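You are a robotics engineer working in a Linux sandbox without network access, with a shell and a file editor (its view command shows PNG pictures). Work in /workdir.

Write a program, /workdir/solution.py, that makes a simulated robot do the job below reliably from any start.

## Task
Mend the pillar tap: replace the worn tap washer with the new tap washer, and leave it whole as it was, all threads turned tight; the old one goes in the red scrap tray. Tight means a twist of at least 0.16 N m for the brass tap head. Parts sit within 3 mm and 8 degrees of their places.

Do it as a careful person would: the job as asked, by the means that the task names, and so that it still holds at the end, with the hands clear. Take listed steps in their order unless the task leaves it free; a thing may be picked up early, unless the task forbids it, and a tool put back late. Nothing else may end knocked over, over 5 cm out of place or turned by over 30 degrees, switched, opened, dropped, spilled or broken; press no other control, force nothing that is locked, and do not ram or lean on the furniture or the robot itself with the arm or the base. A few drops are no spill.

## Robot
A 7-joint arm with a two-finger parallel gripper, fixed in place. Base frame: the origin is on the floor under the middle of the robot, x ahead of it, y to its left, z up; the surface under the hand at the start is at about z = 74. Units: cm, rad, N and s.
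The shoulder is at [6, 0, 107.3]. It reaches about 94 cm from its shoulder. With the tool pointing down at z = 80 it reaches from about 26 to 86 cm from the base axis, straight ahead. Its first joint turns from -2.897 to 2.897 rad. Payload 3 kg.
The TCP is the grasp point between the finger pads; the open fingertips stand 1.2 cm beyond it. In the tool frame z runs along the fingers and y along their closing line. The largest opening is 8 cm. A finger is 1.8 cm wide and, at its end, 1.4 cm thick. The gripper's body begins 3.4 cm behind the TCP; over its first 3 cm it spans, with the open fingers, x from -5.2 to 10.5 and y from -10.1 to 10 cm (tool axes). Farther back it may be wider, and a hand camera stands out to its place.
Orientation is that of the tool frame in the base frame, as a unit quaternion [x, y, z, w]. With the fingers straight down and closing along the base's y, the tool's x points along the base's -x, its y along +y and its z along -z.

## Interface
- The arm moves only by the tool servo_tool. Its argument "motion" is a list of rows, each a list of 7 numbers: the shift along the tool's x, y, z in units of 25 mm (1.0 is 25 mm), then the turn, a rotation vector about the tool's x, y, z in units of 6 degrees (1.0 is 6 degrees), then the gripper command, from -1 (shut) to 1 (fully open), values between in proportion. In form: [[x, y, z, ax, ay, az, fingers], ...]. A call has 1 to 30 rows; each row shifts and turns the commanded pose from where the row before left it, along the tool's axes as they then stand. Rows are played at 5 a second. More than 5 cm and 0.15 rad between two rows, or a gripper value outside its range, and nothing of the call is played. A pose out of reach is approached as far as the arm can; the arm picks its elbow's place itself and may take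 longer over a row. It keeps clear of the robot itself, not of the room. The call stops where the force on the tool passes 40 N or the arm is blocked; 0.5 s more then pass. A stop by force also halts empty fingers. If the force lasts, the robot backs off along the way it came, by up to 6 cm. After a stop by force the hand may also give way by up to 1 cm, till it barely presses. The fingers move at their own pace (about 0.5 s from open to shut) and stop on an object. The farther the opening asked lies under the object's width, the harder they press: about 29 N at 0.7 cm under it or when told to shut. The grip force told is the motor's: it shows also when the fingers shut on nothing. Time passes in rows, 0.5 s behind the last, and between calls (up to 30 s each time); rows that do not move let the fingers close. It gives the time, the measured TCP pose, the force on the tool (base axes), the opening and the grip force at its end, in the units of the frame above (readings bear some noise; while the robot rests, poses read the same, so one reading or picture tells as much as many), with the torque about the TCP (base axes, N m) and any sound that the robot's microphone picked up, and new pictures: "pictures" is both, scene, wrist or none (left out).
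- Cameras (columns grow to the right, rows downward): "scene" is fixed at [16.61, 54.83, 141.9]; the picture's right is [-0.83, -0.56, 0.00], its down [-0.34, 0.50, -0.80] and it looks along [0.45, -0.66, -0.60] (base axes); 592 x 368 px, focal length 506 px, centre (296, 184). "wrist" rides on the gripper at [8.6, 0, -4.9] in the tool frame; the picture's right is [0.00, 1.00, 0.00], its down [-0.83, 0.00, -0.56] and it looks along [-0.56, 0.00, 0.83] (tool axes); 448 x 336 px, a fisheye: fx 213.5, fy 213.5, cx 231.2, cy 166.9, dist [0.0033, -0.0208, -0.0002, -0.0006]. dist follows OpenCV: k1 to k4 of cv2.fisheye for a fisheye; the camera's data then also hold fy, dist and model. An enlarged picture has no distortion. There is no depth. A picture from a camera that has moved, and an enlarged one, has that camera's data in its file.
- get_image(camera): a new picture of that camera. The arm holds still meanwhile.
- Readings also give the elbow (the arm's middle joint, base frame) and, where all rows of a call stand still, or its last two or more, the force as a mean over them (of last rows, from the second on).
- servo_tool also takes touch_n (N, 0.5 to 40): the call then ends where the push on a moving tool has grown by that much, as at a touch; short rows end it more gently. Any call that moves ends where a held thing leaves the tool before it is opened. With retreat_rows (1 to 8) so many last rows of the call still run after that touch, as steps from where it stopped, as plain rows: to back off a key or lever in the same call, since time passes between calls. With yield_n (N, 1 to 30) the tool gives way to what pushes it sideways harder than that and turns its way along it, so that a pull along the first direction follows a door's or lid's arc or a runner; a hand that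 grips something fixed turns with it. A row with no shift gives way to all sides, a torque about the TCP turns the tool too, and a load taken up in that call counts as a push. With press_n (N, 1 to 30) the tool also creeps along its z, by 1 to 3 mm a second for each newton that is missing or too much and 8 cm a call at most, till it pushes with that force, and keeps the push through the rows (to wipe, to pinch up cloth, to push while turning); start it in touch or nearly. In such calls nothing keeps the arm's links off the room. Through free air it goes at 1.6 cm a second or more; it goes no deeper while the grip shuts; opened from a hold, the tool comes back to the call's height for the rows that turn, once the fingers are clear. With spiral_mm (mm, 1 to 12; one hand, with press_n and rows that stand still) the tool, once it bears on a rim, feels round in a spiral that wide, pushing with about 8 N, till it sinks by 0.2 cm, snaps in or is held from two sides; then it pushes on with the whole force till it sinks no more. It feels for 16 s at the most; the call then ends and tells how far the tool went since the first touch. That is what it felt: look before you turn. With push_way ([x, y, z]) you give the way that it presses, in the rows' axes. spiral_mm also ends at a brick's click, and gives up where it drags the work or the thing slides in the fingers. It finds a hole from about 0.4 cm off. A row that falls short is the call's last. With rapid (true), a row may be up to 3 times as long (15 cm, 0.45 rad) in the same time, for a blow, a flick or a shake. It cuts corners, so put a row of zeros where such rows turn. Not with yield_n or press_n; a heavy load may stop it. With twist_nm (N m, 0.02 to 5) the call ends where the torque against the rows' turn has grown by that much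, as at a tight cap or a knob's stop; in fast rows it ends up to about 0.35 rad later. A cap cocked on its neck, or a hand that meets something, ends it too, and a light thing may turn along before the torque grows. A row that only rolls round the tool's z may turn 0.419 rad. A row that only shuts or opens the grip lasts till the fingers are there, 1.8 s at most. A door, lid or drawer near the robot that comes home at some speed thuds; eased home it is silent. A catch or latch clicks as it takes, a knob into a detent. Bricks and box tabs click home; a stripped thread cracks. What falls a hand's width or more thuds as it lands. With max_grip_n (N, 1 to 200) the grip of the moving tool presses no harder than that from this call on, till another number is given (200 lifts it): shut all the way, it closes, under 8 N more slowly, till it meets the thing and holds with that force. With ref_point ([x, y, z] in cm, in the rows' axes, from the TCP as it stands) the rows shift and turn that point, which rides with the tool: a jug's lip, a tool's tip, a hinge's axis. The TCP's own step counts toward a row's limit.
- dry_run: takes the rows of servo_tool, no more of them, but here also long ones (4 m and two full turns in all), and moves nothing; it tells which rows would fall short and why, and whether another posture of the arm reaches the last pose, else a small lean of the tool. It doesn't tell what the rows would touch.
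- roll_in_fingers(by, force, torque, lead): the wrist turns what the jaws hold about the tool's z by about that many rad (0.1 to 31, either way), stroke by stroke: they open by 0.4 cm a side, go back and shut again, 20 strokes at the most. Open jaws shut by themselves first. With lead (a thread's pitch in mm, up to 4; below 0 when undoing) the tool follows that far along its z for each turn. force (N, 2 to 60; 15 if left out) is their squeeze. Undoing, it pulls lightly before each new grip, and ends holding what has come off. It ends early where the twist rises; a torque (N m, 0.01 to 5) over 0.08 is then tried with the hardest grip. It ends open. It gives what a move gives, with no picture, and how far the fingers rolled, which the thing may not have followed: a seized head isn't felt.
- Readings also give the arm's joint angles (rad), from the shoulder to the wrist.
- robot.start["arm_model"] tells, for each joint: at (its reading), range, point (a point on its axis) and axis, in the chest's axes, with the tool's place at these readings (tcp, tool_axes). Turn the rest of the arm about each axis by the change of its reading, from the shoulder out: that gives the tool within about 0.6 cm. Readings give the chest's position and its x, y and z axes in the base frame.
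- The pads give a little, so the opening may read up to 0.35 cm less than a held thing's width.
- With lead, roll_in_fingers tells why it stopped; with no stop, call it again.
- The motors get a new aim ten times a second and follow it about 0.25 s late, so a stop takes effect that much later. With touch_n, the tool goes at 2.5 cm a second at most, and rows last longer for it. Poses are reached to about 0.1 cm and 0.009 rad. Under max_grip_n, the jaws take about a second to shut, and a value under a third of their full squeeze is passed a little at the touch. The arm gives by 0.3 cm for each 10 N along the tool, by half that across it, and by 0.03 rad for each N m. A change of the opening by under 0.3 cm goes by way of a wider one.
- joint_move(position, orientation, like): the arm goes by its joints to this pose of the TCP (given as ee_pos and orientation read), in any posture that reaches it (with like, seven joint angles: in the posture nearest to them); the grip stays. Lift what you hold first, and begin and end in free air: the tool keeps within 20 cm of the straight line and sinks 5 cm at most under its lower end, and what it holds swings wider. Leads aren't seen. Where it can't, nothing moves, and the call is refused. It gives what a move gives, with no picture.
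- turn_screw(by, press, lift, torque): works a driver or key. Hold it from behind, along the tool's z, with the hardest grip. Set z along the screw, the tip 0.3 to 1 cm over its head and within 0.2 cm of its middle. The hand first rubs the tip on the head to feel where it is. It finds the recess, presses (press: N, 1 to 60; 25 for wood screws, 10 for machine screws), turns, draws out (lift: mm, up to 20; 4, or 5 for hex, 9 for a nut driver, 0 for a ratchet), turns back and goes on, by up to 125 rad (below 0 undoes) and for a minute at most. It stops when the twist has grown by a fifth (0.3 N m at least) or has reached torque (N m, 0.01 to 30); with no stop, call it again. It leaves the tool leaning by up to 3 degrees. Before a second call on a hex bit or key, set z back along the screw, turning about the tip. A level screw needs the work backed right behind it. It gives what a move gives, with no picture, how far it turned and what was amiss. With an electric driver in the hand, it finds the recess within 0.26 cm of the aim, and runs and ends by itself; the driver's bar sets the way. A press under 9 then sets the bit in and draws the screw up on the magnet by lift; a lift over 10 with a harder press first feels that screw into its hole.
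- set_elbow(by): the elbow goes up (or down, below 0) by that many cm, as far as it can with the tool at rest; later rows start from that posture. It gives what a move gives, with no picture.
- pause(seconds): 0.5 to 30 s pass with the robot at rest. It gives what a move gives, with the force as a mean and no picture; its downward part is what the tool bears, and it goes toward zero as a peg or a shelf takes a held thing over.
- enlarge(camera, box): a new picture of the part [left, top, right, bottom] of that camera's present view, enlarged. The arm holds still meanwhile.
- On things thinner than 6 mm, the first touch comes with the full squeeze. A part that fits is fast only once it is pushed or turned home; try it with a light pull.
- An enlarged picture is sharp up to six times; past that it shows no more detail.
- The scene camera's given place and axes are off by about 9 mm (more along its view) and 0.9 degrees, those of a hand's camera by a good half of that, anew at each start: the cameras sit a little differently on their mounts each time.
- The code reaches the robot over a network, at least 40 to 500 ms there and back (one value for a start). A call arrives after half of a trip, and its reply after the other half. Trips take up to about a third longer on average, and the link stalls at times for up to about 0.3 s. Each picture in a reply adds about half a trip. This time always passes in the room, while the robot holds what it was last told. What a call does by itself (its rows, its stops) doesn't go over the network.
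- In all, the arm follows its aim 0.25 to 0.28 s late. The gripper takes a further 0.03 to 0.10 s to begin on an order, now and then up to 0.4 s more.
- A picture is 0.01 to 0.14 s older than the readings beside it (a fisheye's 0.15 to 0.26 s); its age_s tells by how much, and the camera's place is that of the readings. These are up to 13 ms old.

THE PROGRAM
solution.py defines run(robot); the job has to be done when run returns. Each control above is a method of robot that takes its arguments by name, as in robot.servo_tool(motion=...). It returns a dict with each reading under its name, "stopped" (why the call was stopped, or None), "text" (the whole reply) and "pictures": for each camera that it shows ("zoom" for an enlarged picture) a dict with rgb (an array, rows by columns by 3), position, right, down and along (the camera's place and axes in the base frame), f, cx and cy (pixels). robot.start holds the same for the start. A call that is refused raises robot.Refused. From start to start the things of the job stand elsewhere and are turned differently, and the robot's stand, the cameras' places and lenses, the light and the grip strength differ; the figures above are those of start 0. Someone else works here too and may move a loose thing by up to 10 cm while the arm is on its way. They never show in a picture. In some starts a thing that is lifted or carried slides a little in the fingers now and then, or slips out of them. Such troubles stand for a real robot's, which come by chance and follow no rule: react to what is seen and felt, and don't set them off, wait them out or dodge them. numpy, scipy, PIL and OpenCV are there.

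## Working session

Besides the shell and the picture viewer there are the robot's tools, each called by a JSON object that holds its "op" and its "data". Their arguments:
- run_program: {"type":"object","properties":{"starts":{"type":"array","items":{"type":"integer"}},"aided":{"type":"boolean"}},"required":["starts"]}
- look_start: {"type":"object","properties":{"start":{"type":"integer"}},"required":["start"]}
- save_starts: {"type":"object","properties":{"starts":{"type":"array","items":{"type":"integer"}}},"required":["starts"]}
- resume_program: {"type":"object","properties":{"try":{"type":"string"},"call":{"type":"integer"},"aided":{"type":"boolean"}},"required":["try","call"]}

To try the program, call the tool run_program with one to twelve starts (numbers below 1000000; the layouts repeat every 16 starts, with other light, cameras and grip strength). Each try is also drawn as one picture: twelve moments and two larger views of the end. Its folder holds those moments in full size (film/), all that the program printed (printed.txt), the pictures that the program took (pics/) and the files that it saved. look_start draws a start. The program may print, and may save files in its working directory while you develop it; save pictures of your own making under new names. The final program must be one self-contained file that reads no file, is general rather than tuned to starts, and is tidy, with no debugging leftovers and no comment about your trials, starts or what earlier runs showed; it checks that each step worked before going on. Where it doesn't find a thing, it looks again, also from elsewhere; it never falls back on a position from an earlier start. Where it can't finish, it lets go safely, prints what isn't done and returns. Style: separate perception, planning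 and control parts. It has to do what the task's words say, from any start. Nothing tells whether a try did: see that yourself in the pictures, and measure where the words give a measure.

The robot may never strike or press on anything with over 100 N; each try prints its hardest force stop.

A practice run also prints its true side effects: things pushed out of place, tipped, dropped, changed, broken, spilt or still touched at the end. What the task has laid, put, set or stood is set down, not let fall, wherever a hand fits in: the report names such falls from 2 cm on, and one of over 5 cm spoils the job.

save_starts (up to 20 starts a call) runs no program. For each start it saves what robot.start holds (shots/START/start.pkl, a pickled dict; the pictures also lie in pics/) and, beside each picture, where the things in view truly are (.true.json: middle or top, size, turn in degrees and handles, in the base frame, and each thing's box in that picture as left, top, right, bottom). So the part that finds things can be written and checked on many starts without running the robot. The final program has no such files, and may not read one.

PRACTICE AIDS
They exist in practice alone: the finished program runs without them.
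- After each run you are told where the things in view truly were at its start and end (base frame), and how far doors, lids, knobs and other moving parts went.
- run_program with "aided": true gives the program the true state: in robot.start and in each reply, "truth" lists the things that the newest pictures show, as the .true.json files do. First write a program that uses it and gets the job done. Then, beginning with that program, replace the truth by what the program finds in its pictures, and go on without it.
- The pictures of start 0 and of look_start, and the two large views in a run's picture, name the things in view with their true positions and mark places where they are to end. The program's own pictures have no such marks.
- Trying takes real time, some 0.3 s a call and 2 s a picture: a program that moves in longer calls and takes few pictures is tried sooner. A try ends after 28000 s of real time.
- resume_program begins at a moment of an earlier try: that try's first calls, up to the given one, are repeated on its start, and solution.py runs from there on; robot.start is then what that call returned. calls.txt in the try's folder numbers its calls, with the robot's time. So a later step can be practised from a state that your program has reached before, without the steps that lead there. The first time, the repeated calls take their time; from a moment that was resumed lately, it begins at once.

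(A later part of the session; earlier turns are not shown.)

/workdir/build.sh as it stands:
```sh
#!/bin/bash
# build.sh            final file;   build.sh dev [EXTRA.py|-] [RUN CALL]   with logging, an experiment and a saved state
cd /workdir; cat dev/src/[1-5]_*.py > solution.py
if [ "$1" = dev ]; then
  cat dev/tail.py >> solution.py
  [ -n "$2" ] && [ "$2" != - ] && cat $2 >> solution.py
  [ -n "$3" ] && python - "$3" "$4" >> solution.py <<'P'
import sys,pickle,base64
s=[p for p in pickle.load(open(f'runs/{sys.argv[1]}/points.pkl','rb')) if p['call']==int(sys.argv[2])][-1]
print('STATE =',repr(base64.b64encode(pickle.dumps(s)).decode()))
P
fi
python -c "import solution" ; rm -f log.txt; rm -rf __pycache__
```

```bash
cd /workdir && bash build.sh && cat dev/src/1_geometry.py
```

```text
"""Mends the pillar tap.

Handle off, head out, worn washer into the scrap tray, new washer in, head screwed
tight, handle on. The file has five parts: geometry, perception, planning, control
and the job. Units are cm, rad, N and N m; places are in the base frame.
"""
import functools
import itertools
from dataclasses import dataclass

import cv2
import numpy as np
from scipy.optimize import least_squares
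from scipy.spatial.transform import Rotation

# ======================================================================== geometry

DEG = np.pi / 180
UP = np.array([0.0, 0.0, 1.0])
FINGERS_DOWN = np.diag([-1.0, 1.0, -1.0])
WRIST_RANGE = (-105 * DEG, 195 * DEG)   # the tool's yaw, from the line of the arm


def rotation(vector):
    return Rotation.from_rotvec(vector).as_matrix()


def heading(angle):
    return np.array([np.cos(angle), np.sin(angle), 0.0])


def bearing(vector):
    return np.arctan2(vector[1], vector[0])


def wrapped(angle, period=2 * np.pi):
    return (angle + period / 2) % period - period / 2


def at_height(point, z):
    return np.array([point[0], point[1], z])


def gap(a, b):
    """Level distance between points."""
    return np.linalg.norm((np.asarray(a) - b)[..., :2], axis=-1)


def ring(radius, z=0.0, corners=24):
    angles = np.arange(corners) * 2 * np.pi / corners
    return np.c_[radius * np.cos(angles), radius * np.sin(angles), np.full(corners, z)]


def lathe(*profile, corners=24):
    """The corners of a convex solid turned round z, from (radius, height) pairs."""
    return np.vstack([ring(radius, z, corners) for radius, z in profile])


def lattice(*ranges):
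    return np.stack(np.meshgrid(*ranges, indexing="ij"), -1).reshape(-1, len(ranges))


def best_first(options):
    """The options of some (score, option) pairs."""
    return [option for _, option in sorted(options, key=lambda pair: -pair[0])]


class Pose:
    """A frame: its position, and its axes as columns."""

    def __init__(self, position, axes=np.eye(3)):
        self.position = np.array(position, float)
        self.axes = np.array(axes, float)

    def __matmul__(self, other):
        return Pose(self.place(other.position), self.axes @ other.axes)

    def place(self, points):
        return np.asarray(points) @ self.axes.T + self.position

    def local(self, points):
        return (np.asarray(points) - self.position) @ self.axes

    def inverse(self):
        return Pose(-self.position @ self.axes, self.axes.T)

    def shifted(self, by):
        return Pose(self.position + by, self.axes)

    def lifted_to(self, z):
        return Pose(at_height(self.position, z), self.axes)

    def turned(self, vector, about=None):
        about = self.position if about is None else about
        turn = rotation(vector)
        return Pose(about + turn @ (self.position - about), turn @ self.axes)

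    @property
    def z(self):
        return self.position[2]

    @property
    def yaw(self):
        return bearing(self.axes[:, 0])

    @property
    def tilt(self):
        return np.arccos(np.clip(self.axes[2, 2], -1, 1))


def standing(position, yaw=0.0):
    return Pose(position, rotation(yaw * UP))


def tool_pose(position, yaw, pitch=0.0, roll=0.0):
    """Fingers down, the camera looking along yaw; a positive pitch raises the camera."""
    return Pose(position, Rotation.from_euler("ZYX", [yaw, pitch, roll]).as_matrix() @ FINGERS_DOWN)


def tool_angles(pose):
    """Yaw, pitch and roll of a tool pose, the yaw counted the way the wrist turns."""
    yaw, pitch, roll = Rotation.from_matrix(pose.axes @ FINGERS_DOWN).as_euler("ZYX")
    middle = bearing(pose.position) + np.mean(WRIST_RANGE)
    return np.array([middle + wrapped(yaw - middle), pitch, roll])


def between(start, goal, pace, turn):
    """Tool poses from start (left out) to goal, at most pace and turn apart."""
    first, last = tool_angles(start), tool_angles(goal)
    shift = goal.position - start.position
    count = int(max(1, np.ceil(np.linalg.norm(shift) / pace), np.ceil(np.linalg.norm(last - first) / turn)))
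    return [tool_pose(start.position + share * shift, *(first + share * (last - first)))
            for share in np.arange(1, count + 1) / count]


def alike(one, other):
    """Whether two poses are nearly the same."""
    probes = 3 * np.eye(3)
    return np.abs(one.place(probes) - other.place(probes)).max() < 0.25


def solid(box):
    """The corners of a box that is given by its low and its high corner."""
    return lattice(*np.transpose(box))


@dataclass(frozen=True, eq=False)
class Rod:
    """A round piece of a part that the pads can pinch from any side."""
    points: np.ndarray   # places for the pads on its axis
    width: float


@dataclass(frozen=True, eq=False)
class Part:
    """A part of the tap. Its frame is at its foot, with z up its axis and y across its proper grip."""
    name: str
    pieces: tuple        # convex pieces, by their corners
    looks: dict          # colour: the pieces that show in it
    height: float
    seat: float          # height of its foot over the table, in the whole tap
    grip_height: float
    grip_width: float
    squeeze: float
    rods: tuple
    symmetry: float      # the turn after which it is the same again
    fallen: tuple        # the tilts at which it can lie, the usual one first
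    steady: float        # let go at less than this tilt, it comes to stand upright
    balance: float       # height of its centre of mass
    sole: tuple = ()     # pieces of another colour, which hide the rest from below
    upended: dict = None  # its looks when upside down, if they differ

    @property
    def colour(self):
        return next(iter(self.looks))

    @property
    def points(self):
        return np.vstack(self.pieces)

    @property
    def skin(self):
        """Its corners, and points between them."""
        return np.vstack([piece + share * (np.roll(piece, len(piece) // 2, axis=0) - piece)
                          for piece in self.pieces for share in (0, 0.15, 0.3, 0.5)])

    @property
    def middle(self):
        return 0.5 * self.height * UP

    @property
    def size(self):
        return np.linalg.norm(self.points - self.middle, axis=1).max()

    def showing(self, colour, pose):
        return (self.upended if self.upended and pose.tilt > np.pi / 2 else self.looks)[colour]

    def heights(self, pose):
        return pose.place(self.points)[:, 2]


def washer(name, colour):
    rubber = lathe((1.11, 0), (1.11, 0.3))
    metal = (lathe((1.155, 0.3), (1.155, 0.6)), lathe((0.41, 0.6), (0.41, 3.28), (0.29, 3.4)))
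    return Part(name, (rubber, *metal), {colour: metal}, height=3.4, seat=7.2,
                grip_height=3.3, grip_width=0.8, squeeze=20, rods=(Rod(np.outer([2.0, 2.4, 2.8, 3.3], UP), 0.8),),
                symmetry=15 * DEG, fallen=(105 * DEG, 180 * DEG), steady=32 * DEG, balance=1.0, sole=(rubber,))


def tap_head():
    pieces = (lathe((1.2, 0), (1.2, 0.7)), lathe((1.89, 0.7), (1.89, 1.1)),
              lathe((1.74, 1.1), (1.74, 2.72), corners=6), lathe((1.09, 2.72), (1.09, 4.03), (0.81, 4.35)),
              lathe((0.42, 4.35), (0.42, 6.08), (0.3, 6.2)))
    gland = Rod(np.outer([3.75, 4.05, 4.35, 4.65], UP), 2.15)
    return Part("tap head", pieces, {"brass": pieces}, height=6.2, seat=8.0,
                grip_height=3.15, grip_width=2.98, squeeze=60, rods=(gland,),
                symmetry=60 * DEG, fallen=(103 * DEG, 45 * DEG), steady=20 * DEG, balance=2.2)


def cross_handle():
    def cross(hub, radius, level, reach):
        arm = lathe((radius - 0.11, -reach), (radius, 0.12 - reach), (radius, reach - 0.12), (radius - 0.11, reach),
                    corners=12)[:, [2, 0, 1]]
        return (lathe(*hub), *(standing(level * UP, yaw * DEG).place(arm) for yaw in (45, 135)))

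    # Whichever half of the chrome faces down mirrors the table, so less of it shows than there is.
    crown, cap = [(0.97, 1.69), (0.76, 1.9)], (lathe((CAP_RADIUS, 1.85), (CAP_RADIUS, 1.92)),)
    looks = {"chrome": cross([(0.97, 0.9), *crown], 0.35, 1.33, 2.72), "blue": cap}
    upended = {"chrome": cross([(0.85, 0), (0.97, 0.15), (0.97, 0.6)], 0.35, 0.87, 2.72), "blue": cap}
    arms = tuple(Rod(np.outer([2.1, 2.45, 2.8], heading(yaw * DEG)) + ARM_LEVEL * UP, 0.9)
                 for yaw in (45, 135, 225, 315))
    return Part("handle", cross([(0.97, 0), *crown], 0.45, ARM_LEVEL, 2.8), looks, height=1.9, seat=13.2,
                grip_height=1.6, grip_width=2.98, squeeze=22, rods=arms,
                symmetry=90 * DEG, fallen=(180 * DEG,), steady=80 * DEG, balance=1.0, upended=upended)


CAP_RADIUS, ARM_LEVEL = 0.68, 1.1
WORN = washer("worn washer", "verdigris")
NEW = washer("new washer", "brass")
HEAD = tap_head()
HANDLE = cross_handle()

TABLE_GUESS = 74.0                       # only until the tap has been measured
CAP_TOP = HANDLE.seat + HANDLE.height    # heights over the table
RIM_TOP = 8.9
BOARD_TOP = 1.8
TRAY_FLOOR = 0.4
BOARD_ALONG, BOARD_ACROSS = (-5.5, 9.5), 4.5   # the tap's board, from its axis, along the spout
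TAP_BODY = (lathe((2.4, BOARD_TOP), (2.4, 2.3), (1.5, 3.0)), lathe((1.5, 3.0), (2.1, 4.5), (2.1, RIM_TOP)),
            lattice([2.0, 5.0, 9.3], [-0.9, 0.9], [6.0, 9.7]))
TRAY_SIZE = np.array([10.0, 8.0, 1.8])
THREAD_PITCH = 0.18

# The hand's body, rear block, camera and wrist, as boxes in the tool's frame.
HAND = np.array([[[-3.2, -10.2, -11.0], [3.2, 10.2, -3.4]], [[-5.2, -3.0, -11.0], [-3.2, 3.0, -4.4]],
                 [[3.2, -2.3, -11.0], [8.6, 2.3, -4.3]], [[8.6, -2.3, -11.0], [10.7, 2.3, -5.8]],
                 [[-5.5, -5.5, -16.0], [5.5, 5.5, -11.0]], [[-8.0, -8.0, -28.0], [8.0, 8.0, -16.0]]])


def finger_boxes(widest, narrowest=None):
    """The fingers at one opening, or the room that they sweep between two."""
    inner, outer = (widest if narrowest is None else narrowest) / 2, widest / 2
    boxes = np.array([[[-0.9, inner, -1.2], [0.9, outer + 1.4, 1.2]], [[-1.1, inner, -3.4], [1.1, outer + 2.6, -1.2]]])
    return np.vstack([boxes, np.sort(boxes * [1, -1, 1], axis=1)])
```

```bash
cd /workdir && cat dev/src/2_perception.py
```

```text
# ====================================================================== perception

# Colours are told by log(red / green) and log(blue / green), taken from those of the
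# table, which removes the brightness and the camera's colour cast.
COLOURS = {
    "table": lambda r, b: np.hypot(r, b) < 0.045,
    "brass": lambda r, b: (b < -0.2) & (r > 0.05) & (r < -1.1 * b),
    "verdigris": lambda r, b: (r < -0.1) & (b < 0.04) | (r < 0.1) & (abs(b + 0.12) < 0.06),
    "wood": lambda r, b: (r > 0.2) & (r < 0.46) & (b > -0.17) & (b < 0.05),
    "red": lambda r, b: (r > 0.48) & (b > -0.2),
    "blue": lambda r, b: (b - r > 0.33) & (b > 0.2),
    "chrome": lambda r, b: (r + b > 0.09) & (r < 0.2) & (b > 0),
}


def hues(rgb):
    logs = np.log(cv2.GaussianBlur(np.asarray(rgb, np.float32), (0, 0), 0.8) + 3)
    return logs[..., [0, 2]] - logs[..., [1]]


def table_hue(rgb):
    """The greenest of the hues that cover much of a picture."""
    hue = hues(rgb)[np.asarray(rgb)[..., 1] > 35]
    counts, edges, _ = np.histogram2d(*hue.T, bins=50, range=[[-0.6, 0.4]] * 2)
    counts = cv2.boxFilter(counts, -1, (3, 3), normalize=False)
    peaks = (counts == cv2.dilate(counts, np.ones((5, 5)))) & (counts >= min(counts.max(), 0.04 * len(hue)))
    peak = min((edges[index] + 0.01 for index in np.argwhere(peaks)), key=sum)
    return np.median(hue[np.linalg.norm(hue - peak, axis=1) < 0.04], axis=0)


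class Camera:
    """A lens at a pose; the frame's axes are the picture's right, its down and the view."""

    def __init__(self, picture, pose):
        self.pose = pose
        self.focal = picture["f"]
        self.centre = np.array([picture["cx"], picture["cy"]])
        self.fisheye = picture.get("dist")

    def bent(self, angle):
        return angle * (1 + sum(k * angle ** (2 * i + 2) for i, k in enumerate(self.fisheye)))

    def project(self, points):
        local = self.pose.local(points)
        if self.fisheye is None:
            return self.centre + self.focal * local[..., :2] / np.maximum(local[..., 2:], 1e-3)
        off = np.maximum(np.linalg.norm(local[..., :2], axis=-1, keepdims=True), 1e-9)
        angle = np.minimum(np.arctan2(off, local[..., 2:]), 1.5)
        return self.centre + self.focal * self.bent(angle) * local[..., :2] / off

    def rays(self, pixels):
        flat = (np.asarray(pixels, float) - self.centre) / self.focal
        off = np.maximum(np.linalg.norm(flat, axis=-1, keepdims=True), 1e-9)
        if self.fisheye is None:
            angle = np.arctan(off)
        else:
            angles = np.linspace(0, 1.5, 300)
            angle = np.interp(off, self.bent(angles), angles)
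        return np.concatenate([flat / off * np.sin(angle), np.cos(angle)], -1) @ self.pose.axes.T

    def on_level(self, pixels, z):
        rays = self.rays(pixels)
        return self.pose.position + rays * (z - self.pose.z) / np.minimum(rays[..., 2:], -0.02)

    def scale(self, point):
        """Pixels for each cm at a point."""
        return self.focal / np.linalg.norm(point - self.pose.position, axis=-1)


def told_pose(picture):
    return Pose(picture["position"], np.array([picture["right"], picture["down"], picture["along"]]).T)


class View(Camera):
    """A picture with its camera."""

    def __init__(self, picture, table, mount):
        self.told = told_pose(picture)
        super().__init__(picture, self.told @ mount)
        self.hue = hues(picture["rgb"]) - table
        self.lit = np.asarray(picture["rgb"]).max(axis=2) > 22
        self.shade = np.log(cv2.GaussianBlur(np.asarray(picture["rgb"], np.float32).mean(2), (0, 0), 1.0) + 20)
        self.glare = np.asarray(picture["rgb"])[..., :2].min(axis=2) > 205
        self.hand = np.zeros_like(self.lit)

    def mark_hand(self, tool, opening):
        palm = [lattice([-3.2, 3.2], [side, side + 2], [-3.4, -6.0]) for side in range(-10, 10, 2)]
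        self.hand = self.draw([*palm, *map(solid, finger_boxes(opening))], tool)

    def heeded(self, blind):
        """The pixels that show neither the hand nor these pieces."""
        return ~grown(self.hand | self.draw(blind, Pose([0, 0, 0])), 2)

    def remount(self, mount):
        self.pose = self.told @ mount

    def mask(self, colour):
        red, blue = np.moveaxis(self.hue, -1, 0)
        mask = COLOURS[colour](red, blue) & self.lit
        return mask | self.glare & (blue < -0.07) if colour == "brass" else mask     # glare bleaches brass

    def marked(self, mask, points, outside=False):
        """For each point, whether a mask of this picture is set there."""
        column, row = np.round(self.project(points)).astype(int).T
        height, width = mask.shape
        inside = (column >= 0) & (column < width) & (row >= 0) & (row < height)
        return np.where(inside, mask[row.clip(0, height - 1), column.clip(0, width - 1)], outside)

    def shows(self, colour, points):
        return self.marked(self.mask(colour), points)

    def blobs(self, colour, least=4):
        """Middle and area in pixels of each patch of a colour."""
        _, _, stats, middles = cv2.connectedComponentsWithStats(self.mask(colour).astype(np.uint8))
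        return [(middle, area) for middle, area in zip(middles[1:], stats[1:, 4]) if area >= least]

    def hulls(self, pieces, pose):
        pixels = (self.project(pose.place(piece)) for piece in pieces)
        return [points[cv2.convexHull(points.astype(np.float32), returnPoints=False)[:, 0]] for points in pixels]

    def outside(self, pieces, pose, pixels):
        """How many pixels each of these lies outside the pieces' outline."""
        distances = [np.full(len(pixels), np.inf)]
        for hull in self.hulls(pieces, pose):
            sides = np.roll(hull, -1, axis=0) - hull
            normals = sides[:, ::-1] * [1, -1] / np.maximum(np.hypot(*sides.T), 1e-9)[:, None]
            distances.append((pixels @ normals.T - (hull * normals).sum(1)).max(1))
        return np.min(distances, axis=0)

    def draw(self, pieces, pose):
        canvas = np.zeros(self.lit.shape, np.uint8)
        for hull in self.hulls(pieces, pose):
            cv2.fillConvexPoly(canvas, np.round(16 * hull.clip(-1e4, 1e4)).astype(np.int32), 1, shift=4)
        return canvas > 0


def grown(mask, pixels):
    return cv2.distanceTransform((~mask).astype(np.uint8), cv2.DIST_L2, 3) <= pixels


def crossing(views, pixels):
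    """The point nearest to one ray of each view, and the farthest that a ray passes it."""
    rays = [view.rays(pixel) for view, pixel in zip(views, pixels)]
    across = [np.eye(3) - np.outer(ray, ray) for ray in rays]
    point = np.linalg.lstsq(sum(across), sum(a @ v.pose.position for a, v in zip(across, views)), rcond=None)[0]
    return point, max(np.linalg.norm(a @ (point - v.pose.position)) for a, v in zip(across, views))


# ---- the tap

def guess_tap(views):
    """Places for the blue cap, the likeliest first: brass over a board that lies on the table."""
    guesses = []
    for view in views:
        for pixel, area in view.blobs("brass"):
            head = view.on_level(pixel, TABLE_GUESS + HEAD.seat + 2)
            foot = at_height(head, TABLE_GUESS)
            score = (min(1.0, area / view.scale(head) ** 2 / 5)
                     * view.shows("wood", foot + ring(3.3, BOARD_TOP)).mean()
                     * view.shows("table", foot + ring(7.5)).mean())
            if score > 0.01 and 20 < gap(foot, 0) < 100:
                guesses.append((score, foot + CAP_TOP * UP))
    return best_first(guesses)


def find_cap(views):
    """The blue cap, where two views agree on it, and the brass head and the board show under it."""
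    found = []
    for pair in itertools.combinations(views, 2):
        for blobs in itertools.product(*(view.blobs("blue", 8) for view in pair)):
            cap, miss = crossing(pair, [pixel for pixel, _ in blobs])
            head, board = cap + ring(1.2, HEAD.seat + 1.5 - CAP_TOP), cap + ring(3.3, BOARD_TOP - CAP_TOP)
            if (miss < 1.5 and all(0.3 < area / view.scale(cap) ** 2 < 2.4 for view, (_, area) in zip(pair, blobs))
                    and any(view.shows("brass", head).mean() > 0.35 for view in views)
                    and np.mean([view.shows("wood", board) for view in views]) > 0.3):
                found.append(cap)
    if not found:
        return None
    return max(found, key=lambda cap: sum(np.linalg.norm(cap - other) < 2 for other in found))


def cap_pixel(view, cap):
    """Where a close view shows the middle of the cap, or None if it doesn't show all of it."""
    contours, _ = cv2.findContours(view.mask("blue").astype(np.uint8), cv2.RETR_EXTERNAL, cv2.CHAIN_APPROX_NONE)
    for contour in sorted(contours, key=len, reverse=True):
        if len(contour) < 40:
            break
        rim = view.on_level(contour[:, 0], cap[2])[:, :2]
        middle = np.linalg.lstsq(np.c_[2 * rim, np.ones(len(rim))], (rim ** 2).sum(1), rcond=None)[0][:2]
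        radii = np.linalg.norm(rim - middle, axis=1)
        if abs(radii.mean() - CAP_RADIUS) < 0.22 and radii.std() < 0.035:
            return view.project(at_height(middle, cap[2]))
    return None


def calibrate(sightings, cap):
    """The hand camera's mount, the cap's place and the misfit in cm, from (view, cap pixel) pairs."""
    def mount(x):
        return Pose(x[:3], rotation(x[3:6]))

    def misses(x):
        seen = [(view.told @ mount(x)).local(x[6:]) for view, _ in sightings]
        return np.concatenate([point[:2] - point[2] * (pixel - view.centre) / view.focal
                               for point, (view, pixel) in zip(seen, sightings)])

    best = least_squares(lambda x: np.r_[misses(x) / 0.02, x[:3] / 0.6, x[3:6] / 0.01, (x[6:] - cap) / 1.5],
                         np.r_[np.zeros(6), cap], x_scale=[1, 1, 1, 0.05, 0.05, 0.05, 1, 1, 1]).x
    return mount(best), best[6:], np.abs(misses(best)).max()


def find_spout(views, foot):
    """The way that the spout points, which is the way that the board reaches from the tap."""
    board = lattice(np.arange(BOARD_ALONG[0] + 0.3, BOARD_ALONG[1], 0.6),
                    np.arange(0.3 - BOARD_ACROSS, BOARD_ACROSS, 0.6), [BOARD_TOP])
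    angles = np.arange(0, 360, 2) * DEG
    points = np.vstack([standing(foot, angle).place(board) for angle in angles])
    votes = sum(view.shows("wood", points).astype(int) - view.shows("table", points) for view in views)
    return angles[votes.reshape(len(angles), -1).sum(1).argmax()]


def find_tray(view, table):
    """The scrap tray's pose on the table, or None if the view doesn't show all of it."""
    contours, _ = cv2.findContours(view.mask("red").astype(np.uint8), cv2.RETR_EXTERNAL, cv2.CHAIN_APPROX_NONE)
    for contour in sorted(contours, key=len, reverse=True)[:4]:
        rim = view.on_level(contour[:, 0], table + 0.8 * TRAY_SIZE[2])[:, :2]
        middle, sides, angle = cv2.minAreaRect(rim.astype(np.float32))
        if np.abs(sorted(sides, reverse=True) - TRAY_SIZE[:2]).max() < 1.3:
            return standing(at_height(middle, table), (angle + 90 * (sides[0] < sides[1])) * DEG)
    return None


def bare_table(views, points):
    """For each point on the table, whether any view shows it bare."""
    return np.any([view.shows("table", points) for view in views], axis=0)


# ---- the parts

FAIR_MATCH, GOOD_MATCH = 0.68, 0.8
FREE = np.array([0.6, 0.6, 0.6, 0.2, 0.2, 0.3])
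COARSE, FINE = (0.4, 0.1, 0.03), (0.08, 0.03)    # the misses, in cm, past which an edge point counts less


class Outlines:
    """What some views show of a part near a place, to which its pose is fitted."""

    def __init__(self, part, views, near, reach, colours=None, blind=()):
        self.part, self.count = part, len(views)
        self.masks, self.edges = [], []
        for view in views:
            heeded = view.heeded(blind)
            sight = np.zeros(view.lit.shape, np.uint8)
            cv2.circle(sight, view.project(near).round().astype(int).tolist(), int(reach * view.scale(near)), 1, -1)
            inner = (sight > 0) & ~grown(~heeded, 2)
            inner[:2] = inner[-2:] = inner[:, :2] = inner[:, -2:] = False
            for colour in colours or part.looks:
                mask = cv2.morphologyEx(view.mask(colour).astype(np.uint8), cv2.MORPH_CLOSE, np.ones((5, 5)))
                mask = cv2.morphologyEx(mask, cv2.MORPH_OPEN, np.ones((3, 3)))
                contours, _ = cv2.findContours(mask, cv2.RETR_LIST, cv2.CHAIN_APPROX_NONE)
                edge = np.vstack([np.zeros((0, 2), int)] + [c[:, 0] for c in contours if len(c) > 30])
                edge = edge[inner[edge[:, 1], edge[:, 0]]]
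                self.masks.append((view, colour, (mask > 0) & heeded, heeded))
                if len(edge):
                    self.edges.append((view, colour, edge[::1 + len(edge) // 200].astype(float)))

    def soles(self, view, pose):
        """The pieces that hide the part's colour from this view."""
        return self.part.sole if pose.local(view.pose.position)[2] < 0 else ()

    def draw(self, view, colour, pose):
        return view.draw(self.part.showing(colour, pose), pose) & ~view.draw(self.soles(view, pose), pose)

    def misses(self, pose):
        """How far each edge point lies outside the part's outline, in cm."""
        misses = [np.zeros(0)]
        for view, colour, edge in self.edges:
            outside = view.outside(self.part.showing(colour, pose), pose, edge)
            hidden = -view.outside(self.soles(view, pose), pose, edge)
            misses.append(np.maximum(outside, hidden) / view.scale(pose.position))
        return np.concatenate(misses)

    def fit(self, seed, leeway, frame=np.eye(3), softness=COARSE):
        """The best pose near seed; leeway is the doubt about its shift and turn along the frame's axes."""
        middle = seed.place(self.part.middle)

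        def pose(x):
            return seed.turned(frame @ (x * leeway)[3:], middle).shifted(frame @ (x * leeway)[:3])

        x = np.zeros(6)
        for soft in softness:
            def costs(x):
                misses = self.misses(pose(x))
                return np.r_[np.sign(misses) * np.sqrt(np.log1p((misses / soft) ** 2)), x]
            x = least_squares(costs, x, max_nfev=15, xtol=1e-3, ftol=1e-3).x
        return pose(x)

    def scan(self, seed):
        """Slides the part level from a seed to where it covers its colours best; the score and that pose."""
        steps = np.arange(-55, 56) * 0.125
        shifts = lattice(steps, steps, [0]).reshape(len(steps), len(steps), 3)
        scores = np.where(gap(shifts, 0) < 3.0, 0.0, -np.inf)
        for view, colour, mask, heeded in self.masks:
            if colour != "blue":
                pixels = view.project(seed.place(self.part.middle) + shifts).astype(np.float32)
                seen, drawn = (cv2.remap(image.astype(np.float32), pixels, None, cv2.INTER_NEAREST)
                               for image in ((mask - 0.5) * heeded, self.draw(view, colour, seed)))
                pattern = 2 * drawn - grown(drawn > 0, 3)
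                pattern /= max(1, np.abs(pattern).sum())
                scores += cv2.filter2D(seen, -1, pattern, borderType=cv2.BORDER_CONSTANT)
        return scores.max(), seed.shifted(shifts.reshape(-1, 3)[scores.argmax()])

    def match(self, pose):
        """How well the part at this pose overlaps its colours, from 0 to 1. A view counts as much as it shows."""
        overlaps, areas = np.reshape([self.overlap(pose, *seen) for seen in self.masks], (self.count, -1, 2)).T
        return overlaps.min(axis=0) @ areas[0] / max(areas[0].sum(), 0.3)

    def overlap(self, pose, view, colour, mask, heeded):
        """The overlap in one view and colour, and the area in square cm on which it rests."""
        scale = view.scale(pose.position)
        drawn = self.draw(view, colour, pose) & heeded
        common, either = (drawn & mask).sum(), max(1, drawn.sum())
        eye = pose.local(view.pose.position)
        cap_shows = "blue" in self.part.looks and eye[2] > 0.3 * np.linalg.norm(eye)
        if colour == "blue" and not cap_shows:
            return 1 - common / either, either / scale ** 2
        if colour != "blue" and cap_shows:      # the cap vouches for it, whatever grey lies behind
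            return np.sqrt(common / either), either / scale ** 2
        either += (mask & ~drawn & grown(drawn, 0.5 * scale)).sum()
        sole = view.draw(self.soles(view, pose), pose) & heeded
        if sole.any():                          # it counts half, as any colour but the table's will do
            common, either = common + (sole & ~view.mask("table")).sum() / 2, either + sole.sum() / 2
        return common / either, either / scale ** 2


def likely_places(part, view, table, allowed, blind):
    """Allowed places just over the table where the part's colour gathers, the likeliest first."""
    mask = view.mask(part.colour) & view.heeded(blind)
    mask = cv2.morphologyEx(mask.astype(np.uint8), cv2.MORPH_OPEN, np.ones((2, 2)))
    pixels = np.argwhere(mask)[:, ::-1]
    places = view.on_level(pixels, table + 1.1)[allowed(view.on_level(pixels, table))]
    found = []
    while len(places) and len(found) < 8:
        some = places[::1 + len(places) // 300]
        areas = (gap(some[:, None], places) < part.size) @ view.scale(places) ** -2.0
        if areas.max() < 1.5:
            break
        found.append(places[gap(places, some[areas.argmax()]) < part.size + 1].mean(0))
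        places = places[gap(places, found[-1]) > part.size + 1]
    return found


def small_things(view, table, allowed, blind):
    """Allowed places just over the table at which something no larger than a part stands out from it."""
    mask = ~view.mask("table") & view.lit & view.heeded(blind)
    mask[mask] = allowed(view.on_level(np.argwhere(mask)[:, ::-1], table))
    mask = cv2.morphologyEx(mask.astype(np.uint8), cv2.MORPH_OPEN, np.ones((3, 3)))
    _, _, stats, middles = cv2.connectedComponentsWithStats(mask)
    places = view.on_level(middles[1:], table + 1.0)
    scales = view.scale(places)
    return list(places[(stats[1:, 4] > 1.8 * scales ** 2) & (stats[1:, 2:4].max(1) < 8.5 * scales)])


def resting_poses(part, place):
    """The part over a place, upright and fallen, in all its turns."""
    for tilt in (0, *part.fallen):
        for yaw in np.arange(0, (part.symmetry if abs(np.sin(tilt)) < 0.1 else 2 * np.pi) - 0.01, 15 * DEG):
            axes = rotation(yaw * UP) @ rotation([0, tilt, 0])
            pose = Pose(place - axes @ part.middle, axes)
            yield pose.shifted((place[2] - part.heights(pose).min()) * UP)


def best_fit(outlines, seed):
    """The match and the pose of the better of a fine and a coarse fit."""
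    stem_up = outlines.part.sole and seed.tilt < 15 * DEG       # a stem's tip tells little of a tilt
    leeway = FREE * [1, 1, 1, 0.03, 0.03, 1] if stem_up else FREE
    poses = [outlines.fit(seed, leeway, softness=softness) for softness in (FINE, COARSE)]
    return max(((outlines.match(pose), pose) for pose in poses), key=lambda pair: pair[0])


def track_pose(part, views, expected, blind):
    """The part's pose near the one that is expected, or None."""
    outlines = Outlines(part, views, expected.place(part.middle), part.size + 0.7, blind=blind)
    spins = (0, 20, -20) if part is HEAD else (0,)      # a hexagon also fits fairly well with flats for corners
    fits = [best_fit(outlines, expected @ standing([0, 0, 0], spin * DEG)) for spin in spins]
    match, pose = max(fits, key=lambda pair: pair[0])
    return pose if match > GOOD_MATCH else None


def search_pose(part, views, places, blind):
    """The pose of a part that rests near one of these places in any way, or None."""
    outlines = Outlines(part, views, places[0] + UP, part.size + 4, blind=blind)
    seeds = best_first([outlines.scan(seed) for place in places for seed in resting_poses(part, place)])
    upright = [seed for seed in seeds[4:] if seed.tilt < DEG]     # in the tap, these are half hidden and score low
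    fits = [best_fit(Outlines(part, views, seed.place(part.middle), part.size + 0.7, blind=blind), seed)
            for seed in seeds[:4] + upright[:2]]
    rests = np.array([0, *part.fallen])
    fits = [(match, pose) for match, pose in fits
            if match > (FAIR_MATCH if abs(pose.tilt - rests).min() < 40 * DEG else GOOD_MATCH)]
    return best_first(fits)[0] if fits else None


def washer_in_bore(part, views, seat, blind):
    """The pose of a washer in the tap's bore, flat on its seat or caught askew on one edge; or None."""
    outlines = Outlines(part, views, seat + part.middle + UP, part.size + 1.5, blind=blind)
    seeds = [standing(seat)]
    for tilt, yaw in lattice(np.arange(15, 56, 10), np.arange(0, 360, 15)) * DEG:
        axes = rotation(yaw * UP) @ rotation([0, tilt, 0])
        pose = Pose(seat - 0.3 * axes[:, 2] - 0.35 * tilt * heading(yaw), axes)
        seeds.append(pose.shifted((seat[2] - 0.1 - part.heights(pose).min()) * UP))
    pose = outlines.fit(max(seeds, key=outlines.match), np.full(6, 0.05), softness=FINE)
    return pose if outlines.match(pose) > GOOD_MATCH else None


def handle_under(views, cap):
    """The pose of the upright handle under a cap, turned so that its arms lie along the chrome's streaks."""
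    foot = cap - HANDLE.height * UP
    along, across = np.linspace(1.3, 2.5, 13), np.linspace(-0.7, 0.7, 29)
    patch = lattice(along, across, [ARM_LEVEL])
    yaws = np.arange(0, 90) * DEG
    points = np.array([[standing(foot, yaw + arm * DEG).place(patch) for arm in (45, 135, 225, 315)] for yaw in yaws])
    streaks = np.zeros(len(yaws))
    for view in views:
        pixels = view.project(points).reshape(-1, len(patch), 2).astype(np.float32)
        shades = cv2.remap(view.shade, pixels, None, cv2.INTER_LINEAR, borderMode=cv2.BORDER_REPLICATE)
        steps = np.diff(shades.reshape(len(yaws), 4, len(along), len(across))).clip(-0.1, 0.1)
        streaks += np.abs(steps.mean(2)).sum((1, 2))
    return standing(foot, yaws[streaks.argmax()])


def upright_handle(views, place):
    """The pose of the handle where close views agree on its cap, level over a place; or None."""
    pixels = [cap_pixel(view, place + HANDLE.height * UP) for view in views]
    if any(pixel is None for pixel in pixels):
        return None
    cap, miss = crossing(views, pixels)
    return handle_under(views, cap) if miss < 0.1 and abs(cap[2] - HANDLE.height - place[2]) < 2.2 else None


def measure_pose(part, views, places, expected, blind, in_tap):
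    """The pose of a part near these places, by the quickest means that tells it; or None."""
    return (part is HANDLE and upright_handle(views, places[0])
            or expected and track_pose(part, views, expected, blind)
            or in_tap and part.sole and washer_in_bore(part, views, places[0], blind)
            or search_pose(part, views, places, blind))


def estimate_grip(part, view, tool, grip):
    """The pose of a held part in the tool's frame. It can only slide and swing between the pads."""
    expected = tool @ grip
    colour = list(part.looks)[-1]
    outlines = Outlines(part, [view], expected.place(part.middle), part.size + 2, [colour])
    sliding, swinging = np.array([[0.002, 0.002, 0.5, 1e-4, 1e-4, 1e-4], [0.05, 0.01, 0.5, 1e-3, 0.2, 1e-3]])
    seeds = [expected.shifted(-drop * UP) for drop in np.arange(-1.2, 2.6, 0.6)]
    slid = max((outlines.fit(seed, sliding, softness=FINE) for seed in seeds), key=outlines.match)
    if outlines.match(slid) < 0.85 and colour != "blue":      # the cap is too small to show a swing
        seeds = [slid.turned(swing * tool.axes[:, 1], tool.position) for swing in np.arange(-90, 91, 15) * DEG]
        swung = max((outlines.fit(seed, swinging, tool.axes) for seed in seeds), key=outlines.match)
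        swing = Rotation.from_matrix(swung.axes @ slid.axes.T).magnitude()
        if swing > 5 * DEG and outlines.match(swung) > max(GOOD_MATCH, outlines.match(slid) + 0.08):
            return tool.inverse() @ swung
    return tool.inverse() @ slid if outlines.match(slid) > max(FAIR_MATCH, outlines.match(expected) + 0.03) else grip
```

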